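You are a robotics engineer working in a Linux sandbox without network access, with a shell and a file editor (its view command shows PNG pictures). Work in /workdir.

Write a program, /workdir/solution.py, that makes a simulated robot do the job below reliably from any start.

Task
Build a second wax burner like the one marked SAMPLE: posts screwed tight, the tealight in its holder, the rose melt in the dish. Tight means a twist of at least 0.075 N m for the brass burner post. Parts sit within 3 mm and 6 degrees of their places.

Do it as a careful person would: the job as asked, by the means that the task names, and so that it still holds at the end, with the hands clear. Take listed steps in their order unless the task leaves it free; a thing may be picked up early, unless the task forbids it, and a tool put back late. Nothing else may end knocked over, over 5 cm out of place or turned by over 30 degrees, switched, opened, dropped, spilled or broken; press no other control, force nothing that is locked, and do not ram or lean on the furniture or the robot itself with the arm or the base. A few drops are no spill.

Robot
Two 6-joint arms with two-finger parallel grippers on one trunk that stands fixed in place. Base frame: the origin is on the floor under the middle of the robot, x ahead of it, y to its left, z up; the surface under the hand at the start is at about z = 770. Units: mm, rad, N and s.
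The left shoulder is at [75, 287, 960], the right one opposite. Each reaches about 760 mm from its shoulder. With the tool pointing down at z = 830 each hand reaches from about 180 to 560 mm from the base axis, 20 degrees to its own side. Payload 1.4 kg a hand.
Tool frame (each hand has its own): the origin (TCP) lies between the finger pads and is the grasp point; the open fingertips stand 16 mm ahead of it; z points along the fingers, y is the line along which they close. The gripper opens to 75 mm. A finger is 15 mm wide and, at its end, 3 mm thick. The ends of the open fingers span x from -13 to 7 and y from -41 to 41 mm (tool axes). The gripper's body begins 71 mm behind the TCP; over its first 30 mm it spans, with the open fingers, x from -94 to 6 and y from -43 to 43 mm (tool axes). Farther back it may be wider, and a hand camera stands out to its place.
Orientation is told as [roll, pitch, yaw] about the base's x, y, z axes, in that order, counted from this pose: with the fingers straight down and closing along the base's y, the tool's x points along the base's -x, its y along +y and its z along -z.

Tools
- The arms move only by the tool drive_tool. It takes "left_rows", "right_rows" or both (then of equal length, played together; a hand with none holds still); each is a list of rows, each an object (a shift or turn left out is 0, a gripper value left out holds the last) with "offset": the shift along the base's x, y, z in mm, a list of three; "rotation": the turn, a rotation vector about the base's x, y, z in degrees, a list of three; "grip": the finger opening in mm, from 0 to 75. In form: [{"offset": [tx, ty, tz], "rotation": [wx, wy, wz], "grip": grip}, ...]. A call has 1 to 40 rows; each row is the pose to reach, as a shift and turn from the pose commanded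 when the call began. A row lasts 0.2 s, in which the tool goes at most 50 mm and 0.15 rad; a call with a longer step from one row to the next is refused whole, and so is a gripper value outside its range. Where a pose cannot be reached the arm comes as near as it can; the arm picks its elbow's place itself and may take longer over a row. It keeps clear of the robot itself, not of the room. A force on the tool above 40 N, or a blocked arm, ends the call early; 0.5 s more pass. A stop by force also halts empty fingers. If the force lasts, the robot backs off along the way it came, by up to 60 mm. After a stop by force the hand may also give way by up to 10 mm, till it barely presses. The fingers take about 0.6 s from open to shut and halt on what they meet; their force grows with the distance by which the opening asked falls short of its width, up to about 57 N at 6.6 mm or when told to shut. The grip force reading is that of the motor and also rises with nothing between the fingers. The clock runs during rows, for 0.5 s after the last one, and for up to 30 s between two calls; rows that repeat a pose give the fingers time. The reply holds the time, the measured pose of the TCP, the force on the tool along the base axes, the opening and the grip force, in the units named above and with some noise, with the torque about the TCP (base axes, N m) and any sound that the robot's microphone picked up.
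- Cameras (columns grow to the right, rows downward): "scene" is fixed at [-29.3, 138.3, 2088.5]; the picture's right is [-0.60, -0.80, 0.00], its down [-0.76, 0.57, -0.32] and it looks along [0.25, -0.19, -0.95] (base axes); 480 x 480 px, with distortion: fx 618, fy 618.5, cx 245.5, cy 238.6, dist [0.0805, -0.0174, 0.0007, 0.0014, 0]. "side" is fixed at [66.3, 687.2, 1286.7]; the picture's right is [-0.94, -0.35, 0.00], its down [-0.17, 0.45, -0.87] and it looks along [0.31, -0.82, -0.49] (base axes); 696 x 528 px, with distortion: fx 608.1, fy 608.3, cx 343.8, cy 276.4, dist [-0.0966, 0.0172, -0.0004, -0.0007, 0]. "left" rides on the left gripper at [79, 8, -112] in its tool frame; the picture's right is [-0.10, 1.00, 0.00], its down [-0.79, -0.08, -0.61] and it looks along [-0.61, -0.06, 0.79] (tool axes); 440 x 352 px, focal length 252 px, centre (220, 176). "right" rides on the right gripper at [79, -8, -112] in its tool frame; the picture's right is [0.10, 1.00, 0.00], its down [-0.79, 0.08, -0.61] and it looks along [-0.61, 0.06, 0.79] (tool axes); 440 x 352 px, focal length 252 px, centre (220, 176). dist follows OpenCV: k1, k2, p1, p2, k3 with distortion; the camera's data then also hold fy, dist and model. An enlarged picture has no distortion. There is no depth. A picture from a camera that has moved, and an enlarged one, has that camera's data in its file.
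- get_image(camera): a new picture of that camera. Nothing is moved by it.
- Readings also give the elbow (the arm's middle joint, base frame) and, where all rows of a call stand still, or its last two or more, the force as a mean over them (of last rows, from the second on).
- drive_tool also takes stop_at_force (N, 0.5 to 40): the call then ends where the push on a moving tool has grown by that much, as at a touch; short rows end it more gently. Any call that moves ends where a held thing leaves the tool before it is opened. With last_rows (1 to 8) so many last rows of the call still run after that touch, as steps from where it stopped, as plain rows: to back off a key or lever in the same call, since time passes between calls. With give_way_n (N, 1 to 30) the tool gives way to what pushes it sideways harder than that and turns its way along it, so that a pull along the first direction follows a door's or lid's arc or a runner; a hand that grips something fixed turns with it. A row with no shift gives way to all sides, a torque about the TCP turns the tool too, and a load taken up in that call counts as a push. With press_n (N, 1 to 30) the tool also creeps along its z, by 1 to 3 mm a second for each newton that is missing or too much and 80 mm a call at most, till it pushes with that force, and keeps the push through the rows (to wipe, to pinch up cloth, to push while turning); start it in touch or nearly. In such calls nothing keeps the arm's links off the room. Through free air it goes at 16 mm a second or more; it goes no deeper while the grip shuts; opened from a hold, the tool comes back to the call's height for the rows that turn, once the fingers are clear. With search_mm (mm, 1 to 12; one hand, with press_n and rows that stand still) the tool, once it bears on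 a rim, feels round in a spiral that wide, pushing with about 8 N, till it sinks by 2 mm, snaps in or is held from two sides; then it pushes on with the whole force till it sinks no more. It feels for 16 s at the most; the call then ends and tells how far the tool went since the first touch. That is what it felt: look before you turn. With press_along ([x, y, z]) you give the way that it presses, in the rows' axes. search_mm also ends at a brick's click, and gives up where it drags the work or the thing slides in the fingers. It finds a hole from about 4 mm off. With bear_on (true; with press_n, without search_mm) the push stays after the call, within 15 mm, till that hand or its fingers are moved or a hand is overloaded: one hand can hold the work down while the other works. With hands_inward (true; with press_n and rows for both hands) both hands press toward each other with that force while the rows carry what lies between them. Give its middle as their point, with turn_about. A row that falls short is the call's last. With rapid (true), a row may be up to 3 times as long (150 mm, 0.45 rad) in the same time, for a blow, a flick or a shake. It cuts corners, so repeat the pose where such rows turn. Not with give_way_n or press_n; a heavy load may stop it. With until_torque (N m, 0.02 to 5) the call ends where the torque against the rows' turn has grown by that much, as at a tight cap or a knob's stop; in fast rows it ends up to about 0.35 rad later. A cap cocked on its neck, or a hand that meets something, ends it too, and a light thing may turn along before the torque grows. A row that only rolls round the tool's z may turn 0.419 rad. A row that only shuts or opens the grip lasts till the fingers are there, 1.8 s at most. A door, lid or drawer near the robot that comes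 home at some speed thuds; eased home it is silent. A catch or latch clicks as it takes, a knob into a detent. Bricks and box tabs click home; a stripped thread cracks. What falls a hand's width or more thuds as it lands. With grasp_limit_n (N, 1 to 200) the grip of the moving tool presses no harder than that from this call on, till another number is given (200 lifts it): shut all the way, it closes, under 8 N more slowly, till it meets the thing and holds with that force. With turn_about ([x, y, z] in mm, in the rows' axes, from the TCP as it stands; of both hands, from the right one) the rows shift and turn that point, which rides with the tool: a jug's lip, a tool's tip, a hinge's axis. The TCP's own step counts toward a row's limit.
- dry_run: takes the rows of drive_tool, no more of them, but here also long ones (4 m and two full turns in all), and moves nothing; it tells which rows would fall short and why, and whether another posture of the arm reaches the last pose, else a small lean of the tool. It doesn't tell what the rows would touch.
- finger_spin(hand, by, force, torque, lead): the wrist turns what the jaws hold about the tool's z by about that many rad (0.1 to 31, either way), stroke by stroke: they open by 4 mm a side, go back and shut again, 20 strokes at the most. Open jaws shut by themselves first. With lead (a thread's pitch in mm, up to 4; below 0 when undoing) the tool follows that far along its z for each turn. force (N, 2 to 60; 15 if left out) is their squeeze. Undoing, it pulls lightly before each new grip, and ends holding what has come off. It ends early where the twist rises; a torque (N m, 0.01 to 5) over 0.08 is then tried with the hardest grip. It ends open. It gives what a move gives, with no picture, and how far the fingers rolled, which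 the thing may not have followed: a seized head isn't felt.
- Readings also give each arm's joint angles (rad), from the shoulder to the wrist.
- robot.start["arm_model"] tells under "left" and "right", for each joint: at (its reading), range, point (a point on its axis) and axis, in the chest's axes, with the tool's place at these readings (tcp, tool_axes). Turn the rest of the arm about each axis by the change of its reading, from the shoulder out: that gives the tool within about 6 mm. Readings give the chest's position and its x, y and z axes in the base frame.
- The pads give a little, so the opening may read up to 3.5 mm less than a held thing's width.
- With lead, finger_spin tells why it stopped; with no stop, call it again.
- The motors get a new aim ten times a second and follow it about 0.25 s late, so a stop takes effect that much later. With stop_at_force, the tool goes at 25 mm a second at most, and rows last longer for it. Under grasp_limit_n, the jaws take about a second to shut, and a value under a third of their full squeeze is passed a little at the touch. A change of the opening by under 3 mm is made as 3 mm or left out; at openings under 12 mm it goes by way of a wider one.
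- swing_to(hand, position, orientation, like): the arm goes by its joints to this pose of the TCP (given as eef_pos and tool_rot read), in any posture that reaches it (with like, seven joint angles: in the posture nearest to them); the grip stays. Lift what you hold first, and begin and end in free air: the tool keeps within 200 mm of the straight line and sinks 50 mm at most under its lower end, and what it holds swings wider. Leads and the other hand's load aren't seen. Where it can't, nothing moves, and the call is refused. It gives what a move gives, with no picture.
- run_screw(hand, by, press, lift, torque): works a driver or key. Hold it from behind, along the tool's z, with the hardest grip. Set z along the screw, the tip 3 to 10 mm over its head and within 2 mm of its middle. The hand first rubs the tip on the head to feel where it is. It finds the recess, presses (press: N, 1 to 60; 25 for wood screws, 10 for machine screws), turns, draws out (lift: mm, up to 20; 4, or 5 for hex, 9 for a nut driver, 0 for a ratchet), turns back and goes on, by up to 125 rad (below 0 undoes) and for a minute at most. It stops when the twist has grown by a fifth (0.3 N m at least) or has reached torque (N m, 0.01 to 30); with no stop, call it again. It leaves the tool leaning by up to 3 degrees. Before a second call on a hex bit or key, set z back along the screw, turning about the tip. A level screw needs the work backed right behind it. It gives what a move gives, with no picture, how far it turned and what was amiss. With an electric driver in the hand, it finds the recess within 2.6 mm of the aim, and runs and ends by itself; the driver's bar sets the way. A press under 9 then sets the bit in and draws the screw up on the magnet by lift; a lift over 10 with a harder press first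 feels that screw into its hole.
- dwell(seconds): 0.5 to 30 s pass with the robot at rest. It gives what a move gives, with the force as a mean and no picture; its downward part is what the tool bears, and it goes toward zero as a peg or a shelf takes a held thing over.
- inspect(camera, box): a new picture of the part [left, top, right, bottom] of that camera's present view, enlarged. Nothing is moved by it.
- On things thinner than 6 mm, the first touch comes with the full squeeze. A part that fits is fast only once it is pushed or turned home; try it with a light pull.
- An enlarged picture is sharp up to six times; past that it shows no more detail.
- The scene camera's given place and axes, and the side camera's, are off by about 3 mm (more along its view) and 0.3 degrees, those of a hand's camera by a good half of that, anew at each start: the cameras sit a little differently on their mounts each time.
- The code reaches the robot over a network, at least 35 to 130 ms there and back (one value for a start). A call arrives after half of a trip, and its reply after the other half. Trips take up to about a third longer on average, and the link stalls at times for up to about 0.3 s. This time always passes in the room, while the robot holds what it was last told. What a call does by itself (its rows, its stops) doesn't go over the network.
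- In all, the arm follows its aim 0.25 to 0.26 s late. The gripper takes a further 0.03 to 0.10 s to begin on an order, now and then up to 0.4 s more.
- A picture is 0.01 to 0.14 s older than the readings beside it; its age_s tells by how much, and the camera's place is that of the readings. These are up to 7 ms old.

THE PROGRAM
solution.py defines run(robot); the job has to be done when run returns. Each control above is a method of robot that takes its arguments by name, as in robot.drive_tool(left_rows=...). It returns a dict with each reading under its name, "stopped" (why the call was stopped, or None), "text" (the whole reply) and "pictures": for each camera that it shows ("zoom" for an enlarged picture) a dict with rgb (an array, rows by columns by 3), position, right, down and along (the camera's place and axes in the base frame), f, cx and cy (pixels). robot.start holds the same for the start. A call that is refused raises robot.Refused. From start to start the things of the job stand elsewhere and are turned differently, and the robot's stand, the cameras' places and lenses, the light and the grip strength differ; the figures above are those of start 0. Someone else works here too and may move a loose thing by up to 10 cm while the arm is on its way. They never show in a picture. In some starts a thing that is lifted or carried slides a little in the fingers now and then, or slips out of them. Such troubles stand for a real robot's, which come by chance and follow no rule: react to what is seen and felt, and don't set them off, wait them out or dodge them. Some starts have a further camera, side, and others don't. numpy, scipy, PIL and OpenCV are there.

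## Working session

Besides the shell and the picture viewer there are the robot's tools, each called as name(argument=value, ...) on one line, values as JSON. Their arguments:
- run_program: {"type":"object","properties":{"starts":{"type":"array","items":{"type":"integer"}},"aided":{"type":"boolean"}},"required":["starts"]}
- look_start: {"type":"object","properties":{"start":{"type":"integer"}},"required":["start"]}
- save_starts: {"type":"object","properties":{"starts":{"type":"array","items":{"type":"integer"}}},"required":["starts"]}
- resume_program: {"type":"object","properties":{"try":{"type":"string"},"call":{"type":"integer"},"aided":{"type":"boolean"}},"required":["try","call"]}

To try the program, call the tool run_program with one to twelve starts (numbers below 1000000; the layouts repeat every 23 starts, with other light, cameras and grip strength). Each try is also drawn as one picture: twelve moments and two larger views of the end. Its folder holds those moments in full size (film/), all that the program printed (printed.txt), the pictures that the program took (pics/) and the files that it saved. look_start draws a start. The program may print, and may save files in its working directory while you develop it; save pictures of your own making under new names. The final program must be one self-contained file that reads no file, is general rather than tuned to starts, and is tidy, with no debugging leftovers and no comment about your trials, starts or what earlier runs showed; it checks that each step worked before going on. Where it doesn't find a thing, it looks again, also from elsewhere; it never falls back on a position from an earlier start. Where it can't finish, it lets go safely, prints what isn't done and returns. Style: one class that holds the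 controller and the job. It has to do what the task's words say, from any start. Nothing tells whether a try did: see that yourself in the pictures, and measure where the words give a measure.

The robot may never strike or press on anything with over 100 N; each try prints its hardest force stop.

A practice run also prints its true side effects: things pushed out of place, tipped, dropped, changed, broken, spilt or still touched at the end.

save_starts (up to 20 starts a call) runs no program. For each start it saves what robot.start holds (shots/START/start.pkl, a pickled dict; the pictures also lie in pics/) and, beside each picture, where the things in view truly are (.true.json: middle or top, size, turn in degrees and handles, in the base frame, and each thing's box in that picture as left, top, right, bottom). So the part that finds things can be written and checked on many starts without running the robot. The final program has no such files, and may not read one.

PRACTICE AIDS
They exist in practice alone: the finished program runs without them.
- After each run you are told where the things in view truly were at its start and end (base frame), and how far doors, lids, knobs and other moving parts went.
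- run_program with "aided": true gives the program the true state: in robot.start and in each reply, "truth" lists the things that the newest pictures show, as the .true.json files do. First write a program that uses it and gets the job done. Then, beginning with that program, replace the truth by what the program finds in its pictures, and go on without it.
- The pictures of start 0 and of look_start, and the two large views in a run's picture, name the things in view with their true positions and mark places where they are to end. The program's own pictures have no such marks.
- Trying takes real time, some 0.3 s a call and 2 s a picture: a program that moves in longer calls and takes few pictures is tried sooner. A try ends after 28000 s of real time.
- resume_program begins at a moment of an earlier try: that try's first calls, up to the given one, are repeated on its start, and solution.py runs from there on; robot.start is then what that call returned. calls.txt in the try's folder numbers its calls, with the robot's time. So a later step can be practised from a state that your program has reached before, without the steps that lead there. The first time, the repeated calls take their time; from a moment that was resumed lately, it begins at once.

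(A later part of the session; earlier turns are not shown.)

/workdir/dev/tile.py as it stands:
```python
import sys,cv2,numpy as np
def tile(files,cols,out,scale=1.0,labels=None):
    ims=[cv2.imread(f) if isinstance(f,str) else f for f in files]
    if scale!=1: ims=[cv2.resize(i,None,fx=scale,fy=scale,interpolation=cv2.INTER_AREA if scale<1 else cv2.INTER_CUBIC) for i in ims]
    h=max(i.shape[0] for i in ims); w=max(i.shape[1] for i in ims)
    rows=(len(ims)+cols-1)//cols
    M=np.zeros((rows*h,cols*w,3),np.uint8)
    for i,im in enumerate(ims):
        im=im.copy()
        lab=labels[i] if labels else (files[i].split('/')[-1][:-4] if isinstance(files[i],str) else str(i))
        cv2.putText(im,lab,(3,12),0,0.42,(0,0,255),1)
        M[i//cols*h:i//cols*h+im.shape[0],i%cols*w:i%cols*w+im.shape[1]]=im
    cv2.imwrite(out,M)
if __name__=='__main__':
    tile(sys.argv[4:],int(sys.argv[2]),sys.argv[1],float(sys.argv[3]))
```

```bash
cd /workdir; cat src/d_finding.py
```

```text
    # ------------------------------------------------------------ finding things

    def riders(self, part):
        return [other for other in self.parts.values() if other.carrier is part]

    def family(self, part):
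        return [part] + [member for rider in self.riders(part) for member in self.family(rider)]

    def note(self, part, frame):
        """Notes where a part is, and with it all that it carries."""
        part.pose = frame
        for rider in self.riders(part):
            self.note(rider, None if frame is None else frame @ rider.local)

    def looks_of(self, part):
        return joined(SHAPES[part.kind], [(self.looks_of(rider), rider.local) for rider in self.riders(part)])

    def things_besides(self, part):
        family = self.family(part)
        return [(SHAPES[other.kind], other.pose) for other in self.parts.values()
                if other.pose is not None and not any(other is member for member in family)]

    def covers(self, view, part):
        """The other things that may hide a part in this view."""
        load = view.arm.load
        held = [(SHAPES[load.kind], view.tool @ view.arm.hold)] if load and load is not part else []
        return self.things_besides(part) + held

    def marks_of(self, part):
        if part.kind == 'ring':
            return [SHAPES['hole']] * 3
        if part.kind != 'base':
            return None
        posts = [rider for rider in self.riders(part) if rider.kind == 'post']
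        tall = joined(shape(0, 0), [(SHAPES['post'], upright(0, 0, SEATS['post'][1]))])
        return [tall if any(gap(post.local, upright(*stud)) < 5 for post in posts) else SHAPES['stud'] for stud in STUDS]

    def symmetry(self, part):
        """The least turn after which a part looks the same."""
        posts = [rider.local for rider in self.riders(part) if rider.kind == 'post']
        if part.kind == 'block':
            return 180 if sum(local[0, 3] for local in posts) ** 2 < 100 else 360
        return 360 if part.kind == 'sample' or len(posts) % 3 else 120

    def turns_of(self, part):
        """The turns at which to look for a part that may lie any way round."""
        marked = part.kind == 'block' or any(rider.kind == 'post' for rider in self.riders(part))
        return range(0, self.symmetry(part), 10) if marked else [0]

    @staticmethod
    def resting(part):
        """A part's pose, made to stand level or to lie flat where it nearly does."""
        frame, model, lean = part.pose, SHAPES[part.kind], lean_of(part.pose)
        if lean < 50:
            return frame if lean > 5 else levelled(frame, frame[2, 3])
        middle, yaw = carry(frame, (0, 0, model.height / 2)), np.degrees(np.arctan2(frame[1, 2], frame[0, 2]))
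        if part.kind == 'post' and abs(lean - 90) < 4 and middle[2] < TABLE + model.radius + 3:
            lean, middle[2] = 90, TABLE + model.radius
        return lying(*middle, yaw, lean) @ pose((0, 0, -model.height / 2))

    @staticmethod
    def is_askew(part):
        """Whether a loose part leans, lies on its side, or lies on something."""
        return part.pose is not None and not part.carrier and (lean_of(part.pose) > 5 or part.pose[2, 3] > TABLE + 3.5)

    def spread_of(self, part):
        if self.is_askew(part):
            return 2, 2, 2, 1.5, 1.5, 2 if part.kind == 'ring' else 0.01
        return 4, 4, 1.5 if part.carrier or part.kind == 'base' else 0.5, 0.3, 0.3, {'base': 2, 'ring': 2, 'block': 6}.get(part.kind, 0.01)

    def recognise(self, view, part, guesses, reach, spread=None):
        """A part's fit in a view, within reach of the guessed poses; None if it does not show there."""
        seen = examine(view, self.looks_of(part), guesses, grid(reach, reach, 3 + reach / 80),
                       spread or self.spread_of(part), self.covers(view, part), self.marks_of(part))
        return seen if seen and seen.score > 0.42 else None

    def close_up(self, arm, part, frame, margin):
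        model = self.looks_of(part)
        return self.snap(arm, carry(frame, (0, 0, model.height / 2)), np.hypot(model.radius, model.height / 2) + margin)

    def locate(self, arm, part, guesses=None, spread=None):
        """Measures a part's place anew from where the hand is, looking wider if it has been moved; gives the view or None."""
        guess = self.resting(part) if part.carrier or self.is_askew(part) else levelled(part.pose, TABLE)
        view = self.close_up(arm, part, guess, 35 if guesses else 12)
        seen = self.recognise(view, part, guesses or [guess], 9, spread)
        if not seen or seen.match < 0.7:
            fits = [fit(view, self.looks_of(part), one, spread or self.spread_of(part), self.covers(view, part), 4)
                    for one in guesses or [guess]]
            seen = max([one for one in fits if one.match > 0.62 and one.shown > 0.2] + [seen] * bool(seen),
                       key=lambda one: one.match, default=None)
        if not seen and not (part.carrier or guesses or self.is_askew(part)):
            turned = [guess @ upright(0, 0, 0, wrap(turn)) for turn in self.turns_of(part)]
            wide = self.recognise(self.snap(arm), part, turned, 120)
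            view = wide and self.close_up(arm, part, wide.pose, 12)
            seen = wide and self.recognise(view, part, [wide.pose], 9)
        if not seen:
            return None
        turn = yaw_of(inverse(guess) @ seen.pose)
        self.note(part, seen.pose @ upright(0, 0, 0, wrap(turn, self.symmetry(part)) - turn))
        return view

    def keep_sight(self, arm, part, *hints):
        """Like locate, but a part that does not show counts as lost."""
        view = self.locate(arm, part, *hints)
        if view is None:
            self.lost.append(part)
            raise Trouble(f'the {part.name} is not where it was')
        return view

    def visit(self, part, *wishes):
        """Takes a hand to look at a part from near by; gives its arm."""
        arm, stance = self.viewpoint(part, *wishes)
        if arm is None:
            raise Trouble(f'no hand can look at the {part.name}')
        self.travel(arm, stance, None if arm.load else 75)
        return arm

    def lookouts(self, cells):
        """Stances from which to survey the counter, each with its arm and the cells that it shows."""
        result = []
        for arm in [arm for arm in self.arms if not arm.load]:
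            stances = box((250, 310, 370, 430), arm.side * np.arange(-80, 430, 100), (960, 1020, 1080))
            stances = np.array([[*place, heading, tilt, 0] for place in stances for heading in (-45, 0, 45) for tilt in (0, 15, 30, 42)])
            view = make_view(self.robot.start['pictures'][arm.name], arm.eye, np.eye(4), 75)
            for stance in stances[self.clearance(arm, stances, 75) > 25]:
                local = carry(inverse(frames(stance)), cells[:, None] + circle(50, 0, 5))
                shown = (sample(view.free, project(view, local)) > 0.5).all(1)
                result.append((arm, stance, shown * np.clip(2.5 - np.linalg.norm(local[:, 0], axis=1) / 220, 0, 1)))
        return result

    def search(self, parts, around=(450, 0), spread=None, fallen=False):
        """Looks over the counter from ever new places until these parts are found; fallen ones may lie anyhow."""
        for arm in self.arms:
            self.withdraw(arm)
        for part in parts:
            self.note(part, None)
        middle, half = self.counter.mean(0), np.ptp(self.counter, axis=0) / 2
        cells = grid(*half - 25, 30) + [*middle, TABLE + 15]
        worth = 0.15 + np.exp(-np.sum((cells[:, :2] - around) ** 2, 1) / 200 ** 2)
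        lookouts = self.lookouts(cells)
        last = self.arms[0]
        for _ in range(18):
            missing = [part for part in parts if part.pose is None]
            if not missing or not lookouts:
                break
            last, stance, shown = lookouts.pop(np.argmax([worth @ shown * (1 if arm is last else 0.75) for arm, _, shown in lookouts]))
            self.travel(last, stance, 75)
            worth *= 1 - 0.9 * shown
            view = self.snap(last)
            for part in missing:
                if part.kind != 'post':
                    self.spot(view, part, spread, 0.62 if fallen else 0)
                if fallen and part.pose is None:
                    self.spot_fallen(view, part)
            for part in missing:
                if part.pose is not None and not spread and not self.is_askew(part) and not self.locate(self.visit(part, last), part):
                    self.note(part, None)
        missing = [part.name for part in parts if part.pose is None]
        if missing:
            raise Trouble('not found: ' + ', '.join(missing))

    def look_alikes(self, part):
        """The other known things that share a part's tone."""
        return [(SHAPES[other.kind], other.pose) for other in self.parts.values() if other.pose is not None and other is not part
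                and (other.kind == 'sample' or SHAPES[other.kind].paint[0][0] == SHAPES[part.kind].paint[0][0])]

    def counter_shifts(self, view, step):
        """A grid over as much of the counter as a view shows."""
        shifts = grid(*np.ptp(self.counter, axis=0) / 2, step) + [*self.counter.mean(0), 0]
        return shifts[sample(view.free, project(view, shifts + [0, 0, TABLE + 15])) > 0.5]

    def spot(self, view, part, spread, least):
        """Takes a closer look at the places in a survey picture where a part may stand."""
        turns = self.turns_of(part)
        shifts = self.counter_shifts(view, 4 if len(turns) == 1 else 8)
        known = [one for other in self.parts.values() if other.pose is not None for one in self.bulk(other)]
        shifts = shifts[distances(np.c_[shifts + [0, 0, TABLE], np.zeros(len(shifts))][:, None], known) > 8]
        guesses = [upright(0, 0, yaw=turn) for turn in turns]
        for guess in likely_poses(without(view, self.look_alikes(part)), self.looks_of(part), guesses, shifts, count=2):
            seen = self.recognise(self.close_up(view.arm, part, guess, 25), part, [guess], 20, spread)
            if seen and seen.shown > 0.55 and seen.score > least:
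                self.note(part, levelled(seen.pose, TABLE))
                return

    def spot_fallen(self, view, part):
        """Looks in a survey picture for a part that may lie anyhow."""
        model, shifts = SHAPES[part.kind], self.counter_shifts(view, 5)
        middle = np.array([0, 0, model.height / 2])
        if part.kind == 'post':
            guesses = [lying(0, 0, TABLE + height, yaw, lean) @ pose(-middle)
                       for height, lean, step in ((10, 90, 15), (30, 68, 20)) for yaw in range(0, 360, step)]
            guesses.append(upright(0, 0, TABLE + 12))
        else:
            guesses = [upright(0, 0, TABLE + height) for height in (0, 20, 60, 115)]
            guesses += [pose((0, 0, TABLE + model.radius / 4), 0.25 * unit(way)) for way in range(0, 360, 45)]
        for guess in likely_poses(without(view, self.look_alikes(part)), model, guesses, shifts, count=1):
            part.pose, found = guess, None
            try:
                found = self.look_across(view, part, [pose(carry(guess, middle) - carry(one, middle)) @ one for one in guesses])
            finally:
                self.note(part, found)

    def look_across(self, view, part, guesses):
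        """The pose of a part that a view shows, from a second view across the first; None if that does not bear it out."""
        model, middle = SHAPES[part.kind], (0, 0, SHAPES[part.kind].height / 2)
        point = carry(part.pose, middle)
        first, ray = self.close_up(view.arm, part, part.pose, 35), point - view.camera[:3, 3]
        arm, stance = self.viewpoint(part, view.arm, 20, ray / np.linalg.norm(ray))
        if arm is None:
            return None
        self.travel(arm, stance, None if arm.load else 75)
        depths = np.outer(np.arange(TABLE + 4, TABLE + 150, 2) - point[2], ray / ray[2])
        for guess in likely_poses(without(self.snap(arm), self.look_alikes(part)), model, guesses, depths, count=1):
            sights = [(one, self.covers(one, part)) for one in (first, self.close_up(arm, part, guess, 35))]
            found = place_freely(sights, model, carry(guess, middle), 50 if part.kind == 'ring' else 180)
            if found is not None:
                return found
        self.withdraw(arm)
        return None

    # ------------------------------------------------------------ getting to know the arms and the place

    def find_camera_mount(self, arm):
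        """Corrects a hand camera's place by where it sees its own fingers."""
        for tilt in (None, 25, 10):
            if tilt:
                self.travel(arm, np.array([330, 200 * arm.side, 960, 0, tilt, 0]))
            view = self.snap(arm)
            view.free[2:-2, 2:-2] = 1
            seen = fit(view, SHAPES['fingers'], view.tool, (3, 3, 3, 0.1, 0.1, 0.1), reach=3.5)
            if seen.match > 0.72:
                arm.eye = inverse(seen.pose) @ view.camera
                return
        raise Trouble(f'the {arm.name} camera does not show its fingers')

    def calibrate(self, count, spread):
        """Works out both arms' errors from views of the base; tells whether the views agree."""
        sightings = []
        for arm in self.arms:
            for stance in self.varied_views(arm, self.base.pose[:3, 3] + [0, 0, 15], count):
                self.travel(arm, stance, 75)
                view = self.close_up(arm, self.base, self.base.pose, 10 + 2 * spread[0])
                sightings.append(Record(view=view, spot=len(self.spots),
                                        seen=self.recognise(view, self.base, [self.base.pose], 4 * spread[0], spread)))
        before = [arm.errors for arm in self.arms], list(self.spots)
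        self.spots.append(self.base.pose)
        self.adjust(self.sightings + sightings)
        for sighting in sightings:
            view = sighting.view
            view.camera = self.true_pose(view.arm, view.read) @ view.arm.eye
            view.inward = inverse(view.camera)
            seen = fit(view, self.looks_of(self.base), self.spots[-1], (3, 3, 3, 1, 1, 2), self.covers(view, self.base), 2)
            sighting.seen = seen if seen.match > 0.55 and seen.shown > 0.6 else None
            sighting.view = Record(arm=view.arm, read=view.read, inward=view.inward)
        if all(sum(bool(one.seen) for one in sightings if one.view.arm is arm) >= 0.7 * count for arm in self.arms):
            self.sightings += sightings
            self.adjust(self.sightings)
            self.note(self.base, self.spots[-1])
            return True
        for arm, errors in zip(self.arms, before[0]):
            arm.errors = errors
        self.spots = before[1]
        return False

    def adjust(self, sightings):
        """Fits the arms' errors and the base's places to the sightings.

        An arm pointing down reads its fingertips' place well in the middle of its range, and their height all round.
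        """
        usual = np.r_[np.radians([0.4, 0.5, 0.7, 2.5, 2.5, 2.5]), 12, 10, 6, np.radians([0.4, 1.0])]
        noise = np.diag(np.r_[0.6, 0.6, 0.4, np.radians([0.1, 0.1, 1.0])] ** 2)
        terms = [(int(one.view.arm is self.arms[1]), one.spot, self.read_angles(one.view.arm, one.view.read),
                  one.view.arm.eye @ one.view.inward @ one.seen.pose, np.linalg.cholesky(np.linalg.inv(one.seen.doubt + noise)).T)
                 for one in sightings if one.seen]
        anchors = [(which, frames([x, y * arm.side, 880, 0, 0, 0]), np.array([level, level, 1.0]))
                   for which, arm in enumerate(self.arms) for x, y, level in ((430, 280, 1.2), (330, 100, 4), (280, 400, 4))]
        anchors = [(which, self.read_angles(self.arms[which], tool), tool[:3, 3], doubt) for which, tool, doubt in anchors]

        def unpack(values):
            return values[:22].reshape(2, 11) * usual, [upright(x, y, TABLE, yaw) for x, y, yaw in values[22:].reshape(-1, 3)]

        def misfit(values):
            errors, spots = unpack(values)
            result = [values[:22]]
            for which, angles, place, doubt in anchors:
                result.append((true_tool(self.arms[which].side, angles, errors[which])[:3, 3] - place) / doubt)
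            for which, spot, angles, seen, weights in terms:
                miss = inverse(spots[spot]) @ true_tool(self.arms[which].side, angles, errors[which]) @ seen
                result.append(weights @ np.r_[miss[:3, 3], -miss[1, 2], miss[0, 2], np.radians(wrap(yaw_of(miss), 120))])
            return np.concatenate(result)

        start = np.concatenate([arm.errors / usual for arm in self.arms] + [[*spot[:2, 3], yaw_of(spot)] for spot in self.spots])
        errors, self.spots = unpack(least_squares(misfit, start, loss='soft_l1', f_scale=1.5, ftol=1e-4).x)
        for arm, values in zip(self.arms, errors):
            arm.errors = values

    def learn_arms(self):
        rough = (12, 12, 12, 4, 4, 2)
        for arm in self.arms:
            self.find_camera_mount(arm)
        self.search([self.base], spread=rough)
        if not self.calibrate(9, rough):
            raise Trouble('the views of the base do not agree')

    def find_things(self):
        if self.parts['sample'].pose is None:
            self.search([self.parts['sample']], (650, -230))
        self.lay_out()
        self.search([part for part in self.parts.values() if part.pose is None and not part.carrier])

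    def lay_out(self):
        """Notes the furniture, which stands in a fixed way round the sample."""
        x, y = self.parts['sample'].pose[:2, 3]
        self.counter = np.array([[x - 377, y - 290], [x + 83, y + 640]])
        self.furniture = {
            'counter': prism(upright(x, y), TABLE - 0.5, half=(2000, 2000), bottom=-1000),
            'back wall': prism(upright(x + 575, y), 2000, half=(500, 2000)),
            'shelf': prism(upright(x + 398, y), 2000, half=(500, 2000), bottom=TABLE + 311),
            'side panel': prism(upright(x + 360, y + 660), 2000, half=(500, 30)),
            'jug': prism(upright(x - 218, y - 353), TABLE + 125, 75),
            'things beyond the jug': prism(upright(x, y - 680), TABLE + 300, half=(400, 250))}
```

```bash
cd /workdir; sed -n 1,140p src/b_vision.py; cat dev/job.py; cat dev/brief dev/lg
```

```text
# ---------------------------------------------------------------- the parts

def shape(radius, height, rims=(), walls=(), lines=(), solids=(), paint=(), around=(), ragged=False, foot=None, fuzz=0.12):
    """What a thing looks like, in its own frame.

    rims: circles (x, y, z, r); walls: upright cylinders (x, y, r, low, high); lines: pairs of points;
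    solids: tubes (x, y, inner r, r, low, high) that hide what is behind them;
    paint: pairs of a tone and points that have it; around: points that lack the first tone;
    ragged: it is known by its rough silhouette; foot: the name of a shape that then places it more exactly;
    fuzz: how far its seen radius may be off.
    """
    return Record(radius=radius, height=height, rims=list(rims), walls=list(walls), lines=list(lines),
                  solids=list(solids), paint=list(paint), around=np.array(around, float), ragged=ragged, foot=foot, fuzz=fuzz)


def circle(radius, z, count=12, x=0.0, y=0.0):
    return [x, y, z] + radius * unit(np.linspace(0, 360, count, endpoint=False))


def circles(*rings):
    return np.vstack([circle(*ring) for ring in rings])


def box(xs, ys, zs):
    return np.array(list(product(xs, ys, zs)), float)


def loop(*corners):
    return list(zip(corners, corners[1:] + corners[:1]))


def joined(model, additions):
    """A shape together with others, each given with its upright pose in the first one's frame."""
    result = shape(**vars(model))
    for other, frame in additions:
        def moved(x, y):
            return carry(frame, (x, y, 0))[:2]

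        lift = frame[2, 3]
        result.rims += [(*moved(x, y), z + lift, radius) for x, y, z, radius in other.rims if not other.ragged]
        result.walls += [(*moved(x, y), radius, low + lift, high + lift) for x, y, radius, low, high in other.walls]
        result.solids += [(*moved(x, y), *radii, low + lift, high + lift) for x, y, *radii, low, high in other.solids]
        result.paint += [(tone, carry(frame, points)) for tone, points in other.paint]
        result.height = max(result.height, other.height + lift)
    return result


# Mean and spread of (brightness, red over green, green over blue), as logarithms relative to the counter's wood.
TONES = {
    'slate': ((-0.55, -0.20, -0.29), (0.28, 0.06, 0.08)),
    'teal': ((-0.45, -0.80, -0.28), (0.45, 0.25, 0.12)),
    'white': ((0.15, -0.18, -0.23), (0.30, 0.06, 0.07)),
    'wax': ((-0.50, 0.29, 0.38), (0.40, 0.09, 0.14)),
    'brass': ((-0.55, 0.20, 0.70), (0.35, 0.08, 0.17)),
    'walnut': ((-0.60, 0.13, 0.03), (0.22, 0.05, 0.09)),
    'pale': ((0.05, 0.02, 0.09), (0.25, 0.05, 0.06)),
}
STUDS = circle(46, 0, 3)[:, :2]
SHAPES = {
    'base': shape(64, 29, rims=[(0, 0, 19, 64), (0, 0, 1.5, 64), (0, 0, 19.4, 25.6)],
                  solids=[(0, 0, 26, 64, 1.5, 19)],
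                  paint=[('slate', circles((58, 20), (64, 9), (33, 20, 8), (10, 18, 4)))], around=circle(80, 10)),
    'holder': shape(24, 14, rims=[(0, 0, 13.8, 23.9), (0, 0, 14, 21), (0, 0, 0.3, 23.8)],
                    solids=[(0, 0, 21, 23.8, 0.3, 13.8), (0, 0, 0, 23.8, 0.3, 5)],
                    paint=[('teal', circles((22, 14), (24, 7), (10, 14, 6)))], around=circles((33, 7), (30, 17))),
    'tealight': shape(19, 16, rims=[(0, 0, 16.1, 18.7), (0, 0, 0, 18.9)], walls=[(0, 0, 18.9, 2, 14)],
                      solids=[(0, 0, 0, 18.7, 0, 16)], fuzz=0.35,
                      paint=[('white', circles((14, 16), (7, 16, 6)))], around=circle(28, 18)),
    'post': shape(7.5, 96, rims=[(0, 0, 84.5, 7.5), (0, 0, 0.3, 7.5)], walls=[(0, 0, 7.5, 2, 83), (0, 0, 3.3, 86, 91)],
                  solids=[(0, 0, 0, 7.5, 0.3, 84.5), (0, 0, 0, 3.3, 84, 93)],
                  paint=[('brass', np.vstack([circle(7.5, z, 5) for z in range(5, 80, 14)]))], around=circle(5, -11, 5)),
    'post foot': shape(7.5, 12, rims=[(0, 0, 0.3, 7.5)], walls=[(0, 0, 7.5, 2, 12)], solids=[(0, 0, 0, 7.5, 0.3, 84.5)],
                       paint=[('brass', circles((7.5, 3, 16), (7.5, 8, 16)))], around=circles((7.5, -3, 16), (7.5, -7, 16))),
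    'ring': shape(60, 11, rims=[(0, 0, 11, 59.9), (0, 0, 0.3, 59.9), (0, 0, 11, 29.45), (0, 0, 0.3, 27.45)]
                  + [(x, y, 11, 4.3) for x, y in STUDS], solids=[(0, 0, 29.4, 59.9, 0.3, 11), (0, 0, 27.45, 59.9, 0.3, 9)],
                  paint=[('pale', circles((55, 11), (35, 11, 8)))]),
    'dish': shape(31.5, 24, rims=[(0, 0, 24, 31.25), (0, 0, 24, 28.15), (0, 0, 12.1, 30.9), (0, 0, 0, 22)],
                  solids=[(0, 0, 28.15, 30.9, 12.1, 24), (0, 0, 0, 22, 0, 4), (0, 0, 24, 26, 6, 12.1)],
                  paint=[('teal', circles((29.5, 24), (31, 16), (16, 24, 6)))], around=circle(41, 20)),
    'rose': shape(17, 34, rims=[(0, 0, 0, 14.5), (0, 0, 10, 15.8), (0, 0, 21, 16.4), (0, 0, 28, 13.2), (0, 0, 33.5, 6)],
                  solids=[(0, 0, 0, 13, 1, 26)], ragged=True, foot='rose foot', fuzz=0.6,
                  paint=[('wax', circles((14.3, 5, 8), (14.3, 18, 8), (8, 28, 6)))], around=circle(27, 18)),
    'rose foot': shape(14.5, 6, rims=[(0, 0, 1, 14.5)], walls=[(0, 0, 14.5, 1.5, 4)], fuzz=0.3,
                       solids=[(0, 0, 0, 14.4, 1, 5), (0, 0, 0, 15.8, 9, 26)]),
    'block': shape(90, 22, lines=loop((-85, -30, 22), (85, -30, 22), (85, 30, 22), (-85, 30, 22)),
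                   solids=[(x, 0, 9.4, 30, 0, 22) for x in (-55, 0, 55)],
                   paint=[('walnut', box((-76, -40, -20, 20, 40, 76), (-22, 0, 22), [22]))]),
    'stud': shape(3, 29, rims=[(0, 0, 20, 3.05), (0, 0, 28.6, 2)], walls=[(0, 0, 3, 21, 27.5)], solids=[(0, 0, 0, 3, 20, 27.6)]),
    'hole': shape(4.5, 11, rims=[(0, 0, 11, 4.3)]),
    'fingers': shape(0, 0, fuzz=1e-4, lines=[[(x, side * y, z) for x, y, z in line] for side in (1, -1) for line in (
        ((-10.6, 37.5, 10), (-34.4, 37.5, -25)), ((6, 40.7, 10), (6, 43.9, -8)), ((6, 45.4, -14), (6, 57.1, -42)))]),
}
# Where each part belongs: the part that carries it, and the height of its foot there.
SEATS = {'holder': ('base', 16.0), 'post': ('base', 20.0), 'tealight': ('holder', 5.0), 'ring': ('base', 105.0),
         'dish': ('ring', -0.4), 'rose': ('dish', 4.0)}
THREAD, PITCH, STUD_TOP = 4.0, 1.0, 28.6
# How each part is handled. opening: of the fingers before they take it; width: between them; force: their squeeze;
# heights: above its foot, where they may take it; tilts: of the hand; stages: the heights above its seat at which
# the hand looks and corrects on the way down; sway: the height from which it circles, the depth to which it presses
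# and the circle's radius; surround: the height of what stands round it in its seat. The first choices are the best.
HANDLING = {kind: Record(**dict(zip(('opening', 'width', 'force', 'heights', 'tilts', 'stages', 'sway', 'surround'), values)))
            for kind, values in {
                'holder': (68, 48, 25, (7, 11), (20, 10, 30, 0, 40), (40, 13), (8, 5, 2.5), 4),
                'post': (36, 15, 57, (60, 42, 78), (30, 20, 40, 10, 50), (31, 18), (8, 7, 2.5), 0),
                'tealight': (58, 38, 6, (11.5,), (6, 2, 12), (112, 50, 17), None, 11),
                'ring': (50, 32.5, 25, (3.7,), (0, 10, 20, 30, 40), (38, 18), (13, 3, 2), 0),
                'dish': (75, 62, 18, (15,), (20, 10, 30, 0, 40), (40, 16), (6, 3, 2), 11.4),
                'rose': (45, 31, 6, (16, 19), (15, 5, 25, 35), (45, 12), None, 0),
                'stud': (24, 5.7, 57, (3.5,), (30, 20, 40, 10), (), None, 0)}.items()}
# Further tilts, for putting a part down on the counter only: to fetch it from afar, and to turn it up or round if it lies.
FAR_TILTS, LYING_TILTS = (25, 40, 47, 53), (62, 54, 70, 115, -65, 135, -45)
LIFT = {'post': 24}
RELEASE = 9
TIGHT = 0.12
TURNS = np.arange(0, 360, 10)
CRAMPED, ROOMY, FAIR = 3.0, 16.0, 17.0
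FOOTPRINTS = {'block': (85, 30), 'sample': (80, 70)}
BLOCK_HOLES = [upright(x, 0, 6) for x in (-55, 0, 55)]
SHAPES['rose head'] = shape(**{**vars(SHAPES['rose']), 'foot': None,
                               'rims': [(0, 0, 10, 15), (0, 0, 21, 16.4), (0, 0, 28.5, 13.6), (0, 0, 33.5, 6.5)]})
SHAPES['base'] = joined(SHAPES['base'], [(SHAPES['stud'], upright(x, y, 0)) for x, y in STUDS])
SHAPES['sample'] = joined(shape(105, 151, paint=[('white', box([-72], (-38, -12, 12, 38), (12, 34)))]), [
    (SHAPES['base'], upright(11, 0, 6)), (SHAPES['holder'], upright(11, 0, 22)), (SHAPES['ring'], upright(11, 0, 111)),
    (SHAPES['dish'], upright(11, 0, 110)), *[(SHAPES['post'], upright(11 + x, y, 26)) for x, y in STUDS]])


def outline(model, eye):
    """Points on a shape's edges as seen from eye, and the edges' directions there."""
    points, ways = [], []
    for x, y, z, radius in model.rims:
        count = 48 if model.ragged else max(24, int(1.6 * radius))
        points.append(circle(radius, z, count, x, y))
        ways.append(np.cross([0, 0, 1], circle(1, 0, count)))
    lines = list(model.lines)
    for (x, y, radius, low, high), side in product(model.walls, (1, -1)):
        away = max(np.hypot(eye[0] - x, eye[1] - y), radius)
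        foot = [x, y, 0] + radius * unit(np.degrees(np.arctan2(eye[1] - y, eye[0] - x) + side * np.arccos(radius / away)))
        lines.append((foot + [0, 0, low], foot + [0, 0, high]))
    for one, other in np.array(lines, float):
NAMES={'base':'slate burner base','ring':'wooden burner ring','dish':'melting dish','holder':'tealight holder','tealight':'tealight','rose':'wax rose melt','post':'brass burner post','block':'post block','sample':'sample wax burner'}
def brief(a):
    if isinstance(a,Record): return getattr(a,'name',None) or ('seat:'+(a.carrier.name if a.carrier else str(a.local[:2,3])) if hasattr(a,'local') else '')
    return a if isinstance(a,str) else ''
def instrument(j,spy):
    SPY.append(spy)
    def true_of(kind,P):
        T=[t for t in spy.truth or [] if t['name']==NAMES[kind]]
        if not T: return None
        t=min(T,key=lambda t:np.linalg.norm(P[:2,3]-t['centre'][:2])); m=carry(P,(0,0,SHAPES[kind].height/2))
        return (m-t['centre']).round(1)
    def wrap_(name,after=None,quiet=False):
        f=getattr(j,name)
        def g(*a,**k):
            if not quiet: say(spy.calls,'%.0fs'%j.readings['clock'],name,*[brief(x) for x in a])
            try: r=f(*a,**k)
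            except Exception as e:
                if not getattr(e,'said',0): say(spy.calls,'!!!',name,repr(e)[:260] if isinstance(e,(Trouble,j.robot.Refused)) else traceback.format_exc()); e.said=1
                raise
            if after: after(r,*a)
            return r
        setattr(j,name,g)
    def tag(t,guess=None):
        spy.shots[-1]['tag']=t; spy.shots[-1]['guess']=guess
    def rec(r,view,part,guesses,*a):
        tag(part.kind,guesses[0]); spy.shots[-1]['seen']=r
        say('  .',spy.calls,view.arm.name[0],part.name,'Mz',j.readings[view.arm.name+'_wrist_torque'][2],r and '%.2f %.2f %.2f'%(r.score,r.match,r.shown),r and true_of(part.kind,r.pose),r and '%.1f'%yaw_of(r.pose))
    def held(r,arm,*a):
        tag('held '+arm.load.kind,arm.hold); H=arm.hold; P=j.tool(arm)@H
        say('  h',spy.calls,arm.load.name,H[:3,3].round(1),'ax',H[:3,2].round(3),'m%.2f'%max(f.match for f in FITS[spy.calls]),'lean %.1f'%lean_of(P),true_of(arm.load.kind,P),'open',j.readings[arm.name+'_opening'])
    def seat(r,arm,part): spy.shots[-1]['seat']=(part.name,part.pose@r if r is not None else part.pose); part.kind!='post' and tag(''); (part.kind!='post' or r is None) and say('  s',spy.calls,part.name,None if r is None else (r[:3,3].round(1),'%.1f'%lean_of(r)),true_of(part.kind,part.pose@r) if r is not None else '')
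    def reached(r,part,*a): say('  plan',r.arm.name,j.stance(r.arm).round(0),r.way.round(0),'%.0f'%r.merit,getattr(r,'stroke',''))
    def settled(r,arm,goal,*a): say('  ~',spy.calls,'z%.0f'%goal[2],r.round(1),j.readings[arm.name+'_force'])
    def errs(r,*a): say('  cal',r,*[(x.errors/np.r_[[np.radians(1)]*6,1,1,1,[np.radians(1)]*2]).round(1) for x in j.arms])
    for n in ('learn_arms','draw_base_forward','install','mount_post','screw','pick','put','nudge','set_aside','let_go','search','spot_fallen'):
        if hasattr(j,n): wrap_(n,(lambda r,v,p:say('  fallen',spy.calls,p.pose is not None and (p.pose[:3,3].round(1),p.pose[:3,2].round(2),true_of(p.kind,p.pose)))) if n=='spot_fallen' else None)
    for n in ('persist','go','travel','take_stock'): wrap_(n,None,True)
    wrap_('calibrate',errs); wrap_('recognise',rec,True); wrap_('measure_hold',held,True); wrap_('measure_seat',seat,True); wrap_('reach',reached,True); wrap_('settle',settled,True)
    def stud(r,arm,st,reach):
        v,top,ok=r; f=fit_(v,SHAPES['post'],v.tool@arm.hold,(1,1,3,1,2,.01),reach=3); foot=f.pose[:3,3]; ray=(foot-v.camera[:3,3])/(foot[2]-v.camera[2,3]); miss=foot-top-ray*(foot-top)[2]; sunk=miss[:2]@ray[:2]/(ray[:2]@ray[:2])
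        spy.shots[-1]['things']=[('post',f.pose),('stud',pose(top-[0,0,STUD_TOP]))]; T=[t for t in spy.truth or [] if t['name']==NAMES['post']]
        say('  stud',spy.calls,'%.2f'%FIT[0].match,*([] if reach else ['sunk %.1f aside %.1f r %.1f'%(sunk,np.linalg.norm((miss-sunk*ray)[:2]),(foot-top)[2]),T and min(T,key=lambda t:np.linalg.norm(top[:2]-t['centre'][:2]))['centre'][2]-842]))
    wrap_('find_stud',stud,True)
    wrap_('move',lambda r,arm,*a:r and say('  STOP',spy.calls,r[:110],j.readings[arm.name+'_wrist_torque'],j.readings[arm.name+'_force']),True)
    for n in('lower','press_in'): wrap_(n,lambda r,arm,st,above:say('  lower',spy.calls,r,(j.stance(arm)-above(0))[:3].round(1),'drop %.1f'%j.drop_height(arm.load.kind,arm.hold,st),j.readings[arm.name+'_force']),True)
    wrap_('measure_thread',lambda r,*a:say('  left %.1f'%r),True)
    wrap_('sits',lambda r,p,*a:say('  sits',p.name,r),True)
    wrap_('clasp',lambda r,arm,kind:say('  clasp',spy.calls,kind,arm.opening),True)
FIT=[None]; fit_=fit
FITS={}; SPY=[]
sighted_miss_=sighted_miss
def sighted_miss(eye,p,g):
    r=sighted_miss_(eye,p,g)
    if FIT[0] is not None and SPY[0].job.busy.load and SPY[0].job.busy.load.kind!='post':
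        k=SPY[0].job.busy.load.kind; T=[t['centre'] for t in SPY[0].truth or [] if t['name']==NAMES[k]]; B=[t['centre'] for t in SPY[0].truth or [] if t['name']==NAMES['base']]
        say('  press',SPY[0].calls,'miss',r[0][:2].round(1),'off',(p-g).round(1),'m%.2f'%FIT[0].match,'true',T and B and np.array(T[0])-[*B[0][:2],0])
    return r
def print(*a): say('PRINT',*a); builtins.print(*a)
def fit(*a,**k): FIT[0]=fit_(*a,**k); FITS.setdefault(SPY[0].calls,[]).append(FIT[0]); return FIT[0]
def run(robot):
    spy=Spy(robot); j=spy.job=BurnerBuilder(spy); instrument(j,spy)
    try: j.build(); say('END',j.readings['clock'])
    except Exception: say(traceback.format_exc())
    spy.save()
def resumed(robot,run_,call):
    spy=Spy(robot); L=pickle.load(open(f'/workdir/runs/{run_}/shots.pkl','rb')); e=[e for e in L if e['call']<=call][-1]
    if 'left' not in robot.start['pictures']: robot.start['pictures']={n:robot.get_image(camera=n)['pictures'][n] for n in SIDES}
    j=spy.job=BurnerBuilder(spy); j.parts={n:Record(**vars(p)) for n,p in e['parts'].items()}
    for p in j.parts.values(): p.carrier=p.carrier and j.parts[p.carrier]
    j.base=j.parts['base']; j.work=j.base.pose
    for a in j.arms:
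        old=[x['arm'] for x in L if x['call']<=call and x['arm'].name==a.name][-1]
        for k in('errors','hold','woods','mount','eye'): setattr(a,k,getattr(old,k))
        a.load=old.load and j.parts[old.load]; a.opening=j.readings[a.name+'_opening']
    j.lay_out(); instrument(j,spy); return j,spy
#!/bin/bash
# brief log of runs
for r in "$@"; do echo "== $r"; /workdir/dev/lg /workdir/runs/$r | sed 's/array//g' | grep -v -E '^ *([.~] |clasp|h |cal )|learn_arms|calibrate|^ File|^ *[~^]+ *$|^ try:|^ (self|return|raise)' | awk '/^ left/{printf "%s ",$2; l=1; next} {if(l)print ""; l=0; print}' | cut -c1-170; done
#!/bin/bash
# show the log of a run, compactly
sed -E "s/\{'name': '([a-z]+ )*([a-z]+)', 'centre': /<\2 /g; s/'size': \[[^]]*\], //g; s/'foot_top_z'/ft/g; s/, 'box': \[[^]]*\]//g; s/\.0([],])/\1/g; s/'//g; s/  +/ /g" $1/log.txt
```

```bash
cd /workdir; ls runs | tail -15; ls runs/050* | head -30
```

```text
047_start1029
048_start1029
049_start1029
050_start1105
050_start1106
050_start1108
050_start1109
050_start1111
050_start1112
050_start1113
050_start1114
050_start1115
050_start1116
050_start1117
050_start1125
runs/050_start1105:
calls.txt
film
film.png
log.txt
moves.pkl
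pics
printed.txt
rgb.bin
shots.pkl
solution.py

runs/050_start1106:
calls.txt
film
film.png
log.txt
moves.pkl
pics
printed.txt
rgb.bin
shots.pkl
solution.py

runs/050_start1108:
calls.txt
film
film.png
log.txt
moves.pkl
```

```bash
cd /workdir; dev/brief 050_start1112 | cut -c1-150 | head -150
```

```text
== 050_start1112
2 0s search 
43 72s search 
49 86s search 
71 121s draw_base_forward
 plan right [387. 11. 808. 42. 30. 0.] [ 0. 0. 48.] 52 
126 251s install holder
126 251s pick holder seat:base
 plan right [283. -24. 793. 50. 20. -0.] [ 0. 0. 48.] 32 
141 274s put right seat:base
 press 159 miss [-0.2 0.4] off [-0.1 0.5 -0.1] m0.52 true [ 0. 1. 793.]
 lower 159 True [-0.2 -1. 0.4] drop 0.0 [0.3, 0.3, 3.8]
 s 166 holder (([-1.2, -0.4, 1.2]), 0.4) [-0.6 -0.6 1.9]
 sits holder True
166 312s mount_post 
166 312s pick post 1 seat:base
 plan right [533. 99. 820. 22. 40. 0.] [-32. -13. 38.] 25 
179 331s put right seat:base
 stud 195 0.96
 stud 199 0.00 sunk 5.6 aside 0.0 r -6.2 0.0
203 370s screw post 1 
 plan left [394. 85. 870. 32. 12. 0.] [ 0. 0. 48.] 32 140
3.4 2.8 2.3 2.1 1.7 1.6 1.0 0.7 0.4 -0.1 -0.5 
 STOP 313 stopped in row 10 (left hand): the torque grew by the amount asked; the commanded pose is now the measured one [-0.07, -0.17, -0.07] [1.9, 0
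-0.6 
317 644s mount_post 
317 644s pick post 2 seat:base
 plan left [553. 149. 817. -28. 50. 0.] [-31. 16. 38.] 26 
332 667s put left seat:base
 stud 351 0.90
 stud 355 1.00 sunk 5.1 aside 0.0 r -5.7 0.0
360 711s screw post 2 
 plan left [374. 163. 870. 40. 12. 0.] [ 0. 0. 48.] 32 140
3.4 2.9 2.4 2.2 1.8 1.5 0.9 0.6 0.3 -0.1 -0.4 
 STOP 458 stopped in row 6 (left hand): the torque grew by the amount asked; the commanded pose is now the measured one [0.04, 0.02, -0.09] [-1.4, 0.3
-0.5 
462 968s mount_post 
462 968s pick post 3 seat:base
 plan left [575. 195. 818. -13. 50. -0.] [-35. 5. 38.] 24 
480 994s put left seat:base
 stud 495 0.95
 stud 499 0.97 sunk 5.2 aside 0.2 r -5.9 0.0
503 1034s screw post 3 
 plan left [311. 129. 871. 33. 12. 0.] [ 0. 0. 48.] 34 140
3.5 3.2 2.8 2.3 1.8 1.4 0.9 0.6 0.3 -0.1 -0.5 
 STOP 601 stopped in row 10 (left hand): the torque grew by the amount asked; the commanded pose is now the measured one [-0.02, 0.06, -0.06] [-0.3, 0
-0.5 
 STOP 608 stopped in row 3 (left hand): the torque grew by the amount asked; the commanded pose is now the measured one [-0.08, 0.07, -0.04] [0.3, -0.
-0.5 
612 1302s install tealight
612 1302s set_aside tealight seat:holder 
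612 1302s pick tealight seat:[336.59 -76.99]
 plan right [ 319. -312. 796. -0. 6. 0.] [ 0. 0. 48.] 32 
626 1323s put right seat:[336.59 -76.99]
 lower 652 True [-1.1 -0.4 0.8] drop 0.0 [-0.3, -0.8, 0]
657 1367s pick tealight seat:holder
 plan left [337. -79. 797. -50. 2. -0.] [ 0. 0. 48.] 21 
676 1395s put left seat:holder
 lower 714 True [-0.2 0.3 1. ] drop 0.0 [-1, 0.5, 0.5]
 s 720 tealight (([-0.2, 1.9, 1.8]), 0.9) [1.6 1. 2.7]
 sits tealight False
720 !!! install Trouble(the tealight does not sit right)
720 1458s search 
725 1465s spot_fallen tealight
 fallen 729 (([357.2, 133.3, 792.3]), ([-0. , -0.01, 1. ]), ([-0.8, -0.8, 1.3]))
729 1471s install tealight
 s 732 tealight (([-0.8, 1.2, 1.7]), 1.5) [-0.6 1.3 2.5]
 sits tealight True
732 1478s install ring
732 1478s pick ring seat:base
 plan right [ 405. -238. 789. 5. 30. -0.] [ 0. 0. 48.] 23 
749 1505s put right seat:base
 press 771 miss [-0. 0.3] off [-0. 0.5 -0.1] m0.88 true [ 1. 1. 881.]
 lower 771 True [ 1. -0. -0.8] drop 0.0 [-0.6, -0.2, -0.1]
 s 778 ring (([ 0.2, 0. , -0.1]), 0.1) [0.6 0.2 0.1]
 sits ring True
778 1553s install dish
778 1553s pick dish seat:ring
 plan right [555. -77. 798. 20. 40. 0.] [-33. -12. 38.] 28 
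803 1588s put right seat:ring
 STOP 804 stopped in row 9 (right hand): the held thing left the tool; the commanded pose is now the measured one [0.05, -0.03, 0.06] [-4.9, -3.5, -1.
804 !!! go Trouble(the right arm was stopped: stopped in row 9 (right hand): the held thing left the tool; the commanded pose is now the measured one)
804 1592s let_go right
805 1593s search 
810 1602s spot_fallen dish
 fallen 814 (([474.3, -25.9, 769.8]), ([ 0., -0., 1.]), ([-1.7, 0.1, -0.2]))
816 1614s install dish
816 1614s pick dish seat:ring
 plan left [473. -26. 799. 10. 20. 0.] [ 0. 0. 48.] 30 
829 1630s put left seat:ring
 press 848 miss [1.2 1.1] off [ 1.4 0.8 -0.3] m0.75 true [ 2. 1. 887.]
 lower 848 True [-0.4 -0.1 0.2] drop 0.0 [-0.2, 0.2, 1.4]
 s 854 dish (([-0.8, 1.2, -0.1]), 0.2) [0.8 1.7 0.4]
 sits dish True
854 1667s install rose
854 1667s set_aside rose seat:dish 
854 1667s pick rose seat:dish
854 !!! reach Trouble(no hand can take hold of the rose as needed)
854 1667s install rose
854 1667s set_aside rose seat:dish 
854 1667s pick rose seat:dish
854 !!! reach Trouble(no hand can take hold of the rose as needed)
854 1667s install rose
854 1667s set_aside rose seat:dish 
854 1667s pick rose seat:dish
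854 !!! reach Trouble(no hand can take hold of the rose as needed)
854 1667s install rose
854 1667s set_aside rose seat:dish 
854 1667s pick rose seat:dish
854 !!! reach Trouble(no hand can take hold of the rose as needed)
854 1667s install rose
854 1667s set_aside rose seat:dish 
854 1667s pick rose seat:dish
854 !!! reach Trouble(no hand can take hold of the rose as needed)
854 1667s install rose
854 1667s set_aside rose seat:dish 
854 1667s pick rose seat:dish
854 !!! reach Trouble(no hand can take hold of the rose as needed)
PRINT Stopped: no hand can take hold of the rose as needed. Not done: the rose
END 1700.6
```

```bash
cd /workdir; dev/brief 050_start1108 | cut -c1-170 | sed -n '1,200p' | grep -n -A22 'install tealight' | head -60; cat dev/data.py; cat dev/plantest.py
```

```text
59:683 1408s install tealight
60-683 1408s pick tealight seat:holder
61- plan right [295. 94. 797. 60. 2. 0.] [ 0. 0. 48.] 22 
62-694 1429s put right seat:holder
63- STOP 695 stopped in row 15 (right hand): the held thing left the tool; the commanded pose is now the measured one [0.05, -0.05, -0.06] [-6, -6.4, -2.5]
64-695 !!! go Trouble(the right arm was stopped: stopped in row 15 (right hand): the held thing left the tool; the commanded pose is now the measured one)
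65-695 1434s let_go right
66-696 1436s search 
67-701 1445s spot_fallen tealight
68- fallen 706 False
69-709 1457s spot_fallen tealight
70- fallen 713 False
71-715 1466s spot_fallen tealight
72- fallen 722 False
73-725 1484s spot_fallen tealight
74- fallen 731 False
75-734 1502s spot_fallen tealight
76- fallen 737 False
77-739 1507s spot_fallen tealight
78- fallen 744 False
79-747 1521s spot_fallen tealight
80- fallen 753 False
81-756 1537s spot_fallen tealight
import pickle,glob,sys,os,numpy as np,cv2
sys.path.append('/workdir/dev')
from tile import tile
np.set_printoptions(precision=2,suppress=True,linewidth=170)
def shots(run):
    L=pickle.load(open(f'/workdir/runs/{run}/shots.pkl','rb'))
    for e in L:
        if isinstance(e['pic']['rgb'],tuple): at,sh=e['pic']['rgb']; e['pic']['rgb']=np.fromfile(f'/workdir/runs/{run}/rgb.bin',np.uint8,int(np.prod(sh)),offset=at).reshape(sh)
    return L
def bgr(e): return e['pic']['rgb'][:,:,::-1].copy()
def show(ims,cols=4,scale=1.,labels=None): tile(ims,cols,'/workdir/dev/t.png',scale,labels)
import main as M
from main import *
def start_of(run): return int(run.split('start')[1])
def view_of(e,errors=None,wood=None):
    arm=Record(**vars(e['arm']))
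    if errors is not None:
        arm.errors=errors
    j=BurnerBuilder.__new__(BurnerBuilder)
    read=j.camera_of(e['pic'])@inverse(arm.mount); tool=j.true_pose(arm,read)
    v=make_view(e['pic'],tool@arm.eye,tool,arm.opening); v.tool=tool; v.read=read; v.arm=arm; v.rgb=e['pic']['rgb']
    v.wood=wood if wood is not None else arm.wood if getattr(arm,'wood',None) is not None else wood_tone(v,[])
    return v
NAMES={'base':'slate burner base','ring':'wooden burner ring','dish':'melting dish','holder':'tealight holder','tealight':'tealight','rose':'wax rose melt','post':'brass burner post','block':'post block','sample':'sample wax burner'}
def truths(L):
    out={}
    for e in L:
        for t in e['truth'] or []:
            for k,n in NAMES.items():
                if t['name']==n: out.setdefault(k,{})[tuple(t['centre'])]=upright(*t['centre'][:2],t['foot_top_z'][0],t['yaw']+(90 if k in('base','ring','sample') else 0))
    return {k:list(v.values()) for k,v in out.items()}
def draw(v,things,z=2,mask=True):
    im=cv2.resize(v.rgb[:,:,::-1],None,fx=z,fy=z,interpolation=cv2.INTER_CUBIC); eye=v.camera[:3,3]
    for m,f in things:
        P=carry(f,outline(m,carry(inverse(f),eye))[0]); P=P[~hidden(P,eye,things)]
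        for u in (project(v,P)+.5)*z-.5: cv2.circle(im,(int(round(u[0])),int(round(u[1]))),1 if z>1 else 0,(0,255,0),-1)
    if mask: cv2.drawContours(im,cv2.findContours(cv2.resize(v.free.astype(np.uint8),None,fx=z,fy=z),cv2.RETR_LIST,cv2.CHAIN_APPROX_NONE)[0],-1,(255,255,0),1)
    return im
RUNS=sorted(os.path.basename(p) for p in glob.glob('/workdir/runs/014_*'))
def replay(e):
    """a builder and a view as they were at a shot"""
    j=BurnerBuilder.__new__(BurnerBuilder); j.parts={n:Record(**vars(p)) for n,p in e['parts'].items()}
    for p in j.parts.values(): p.carrier=p.carrier and j.parts[p.carrier]
    j.base=j.parts['base']; a=e['arm']; v=view_of(e,wood=np.median(a.woods,0) if a.woods else None); v.arm.load=v.arm.load and j.parts[v.arm.load]
    return j,v
def shot(L,c): return [e for e in L if e['call']==c][0]
def builder(run,call):
    """the whole builder as it was at a call"""
    import mock
    L=shots(run); e=[e for e in L if e['call']<=call][-1]; j=BurnerBuilder(mock.Robot(start_of(run)))
    j.parts={n:Record(**vars(p)) for n,p in e['parts'].items()}
    for p in j.parts.values(): p.carrier=p.carrier and j.parts[p.carrier]
    j.base=j.parts['base']; j.work=j.base.pose
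    for a in j.arms:
        old=[x['arm'] for x in L if x['call']<=call and x['arm'].name==a.name][-1]
        for k in('errors','hold','woods','mount','eye','opening'): setattr(a,k,getattr(old,k))
        a.load=old.load and j.parts[old.load] if e['arm'].name==a.name else None
    j.lay_out(); return j
from data import *
import mock,time
LAY=pickle.load(open('/workdir/dev/lay.pkl','rb'))
def setup(n,rng=None):
    j=BurnerBuilder(mock.Robot(n))
    for k,(x,y,yaw) in LAY[n].items(): j.parts[k].pose=upright(x,y,770,yaw)
    j.find_camera_mount=lambda a:None; j.search=lambda *a,**k:None; j.calibrate=lambda *a:True
    j.note(j.parts['block'],j.parts['block'].pose); j.lay_out()
    if rng is not None:
        for a in j.arms: a.errors=rng.normal(size=11)*np.r_[np.radians([0.4, 0.5, 0.7, 2.5, 2.5, 2.5]), 6, 6, 3, np.radians([0.3, 0.5])]
    return j
def simulate(n,seed=None):
    rng=None if seed is None else np.random.default_rng(seed+1000*n)
    t0=time.time(); j=setup(n,rng); out=[f'{n:2d}']
    def nudge(p):
        if rng is None or p.carrier or rng.random()>.15: return
        for _ in range(30):
            q=p.pose[:3,3]+rng.uniform(30,100)*unit(rng.uniform(0,360))
            if q[0]>j.counter[0,0]+SHAPES[p.kind].radius+5 and distances(np.r_[q+[0,0,5],SHAPES[p.kind].radius][None,None],j.obstacles({'counter',p.name}))[0]>15:
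                j.note(p,upright(*q[:2],770,yaw_of(p.pose))); out.append(f'*{p.name[:2]}{q[:2].astype(int)}'); return
    def pick(p,seat):
        pl=j.plan_transfer(p,seat)
        if pl is None: raise Trouble(f'{p.name}:NONE')
        s=j.stance_on(p.pose,pl.turn,pl.hold); out.append(f'{"" if seat.carrier else "~"}{p.name[:2]}:{pl.arm.name[0]}{s[4]:.0f}/{pl.merit:.0f}')
        p.carrier,p.local=seat.carrier,seat.local; j.note(p,j.place_of(seat)); return pl.arm
    def drag():
        sh=(j.work-j.base.pose)[:3,3]; pl=j.plan_drag(sh); out.append(f'drag{j.work[:2,3].astype(int)}:{pl.arm.name[0]}/{pl.merit:.0f}'); j.note(j.base,pose(sh)@j.base.pose)
    def screw(p,stud):
        pl=j.plan_strokes(p); out.append(f'({pl.arm.name[0]}{pl.stroke})')
        if rng is not None: j.note(j.base,p.pose@upright(0,0,0,-rng.uniform(0,25))@inverse(p.local))
    j.pick,j.put,j.drag,j.screw,j.sits=pick,lambda *a:None,drag,screw,lambda *a:True
    try:
        j.draw_base_forward(); nudge(j.parts['holder']); j.install(j.parts['holder'])
        for stud in STUDS: j.mount_post(stud)
        for name in('tealight','ring','dish','rose'): nudge(j.parts[name]); j.install(j.parts[name])
    except Trouble as e: out.append('FAIL '+str(e)+str(j.base.pose[:2,3].round())+'%.0f'%yaw_of(j.base.pose))
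    print(*out,'%.0fs'%(time.time()-t0),flush=True); return j
if __name__=='__main__':
    for a in sys.argv[1:]: simulate(*map(int,a.split(':')))
```

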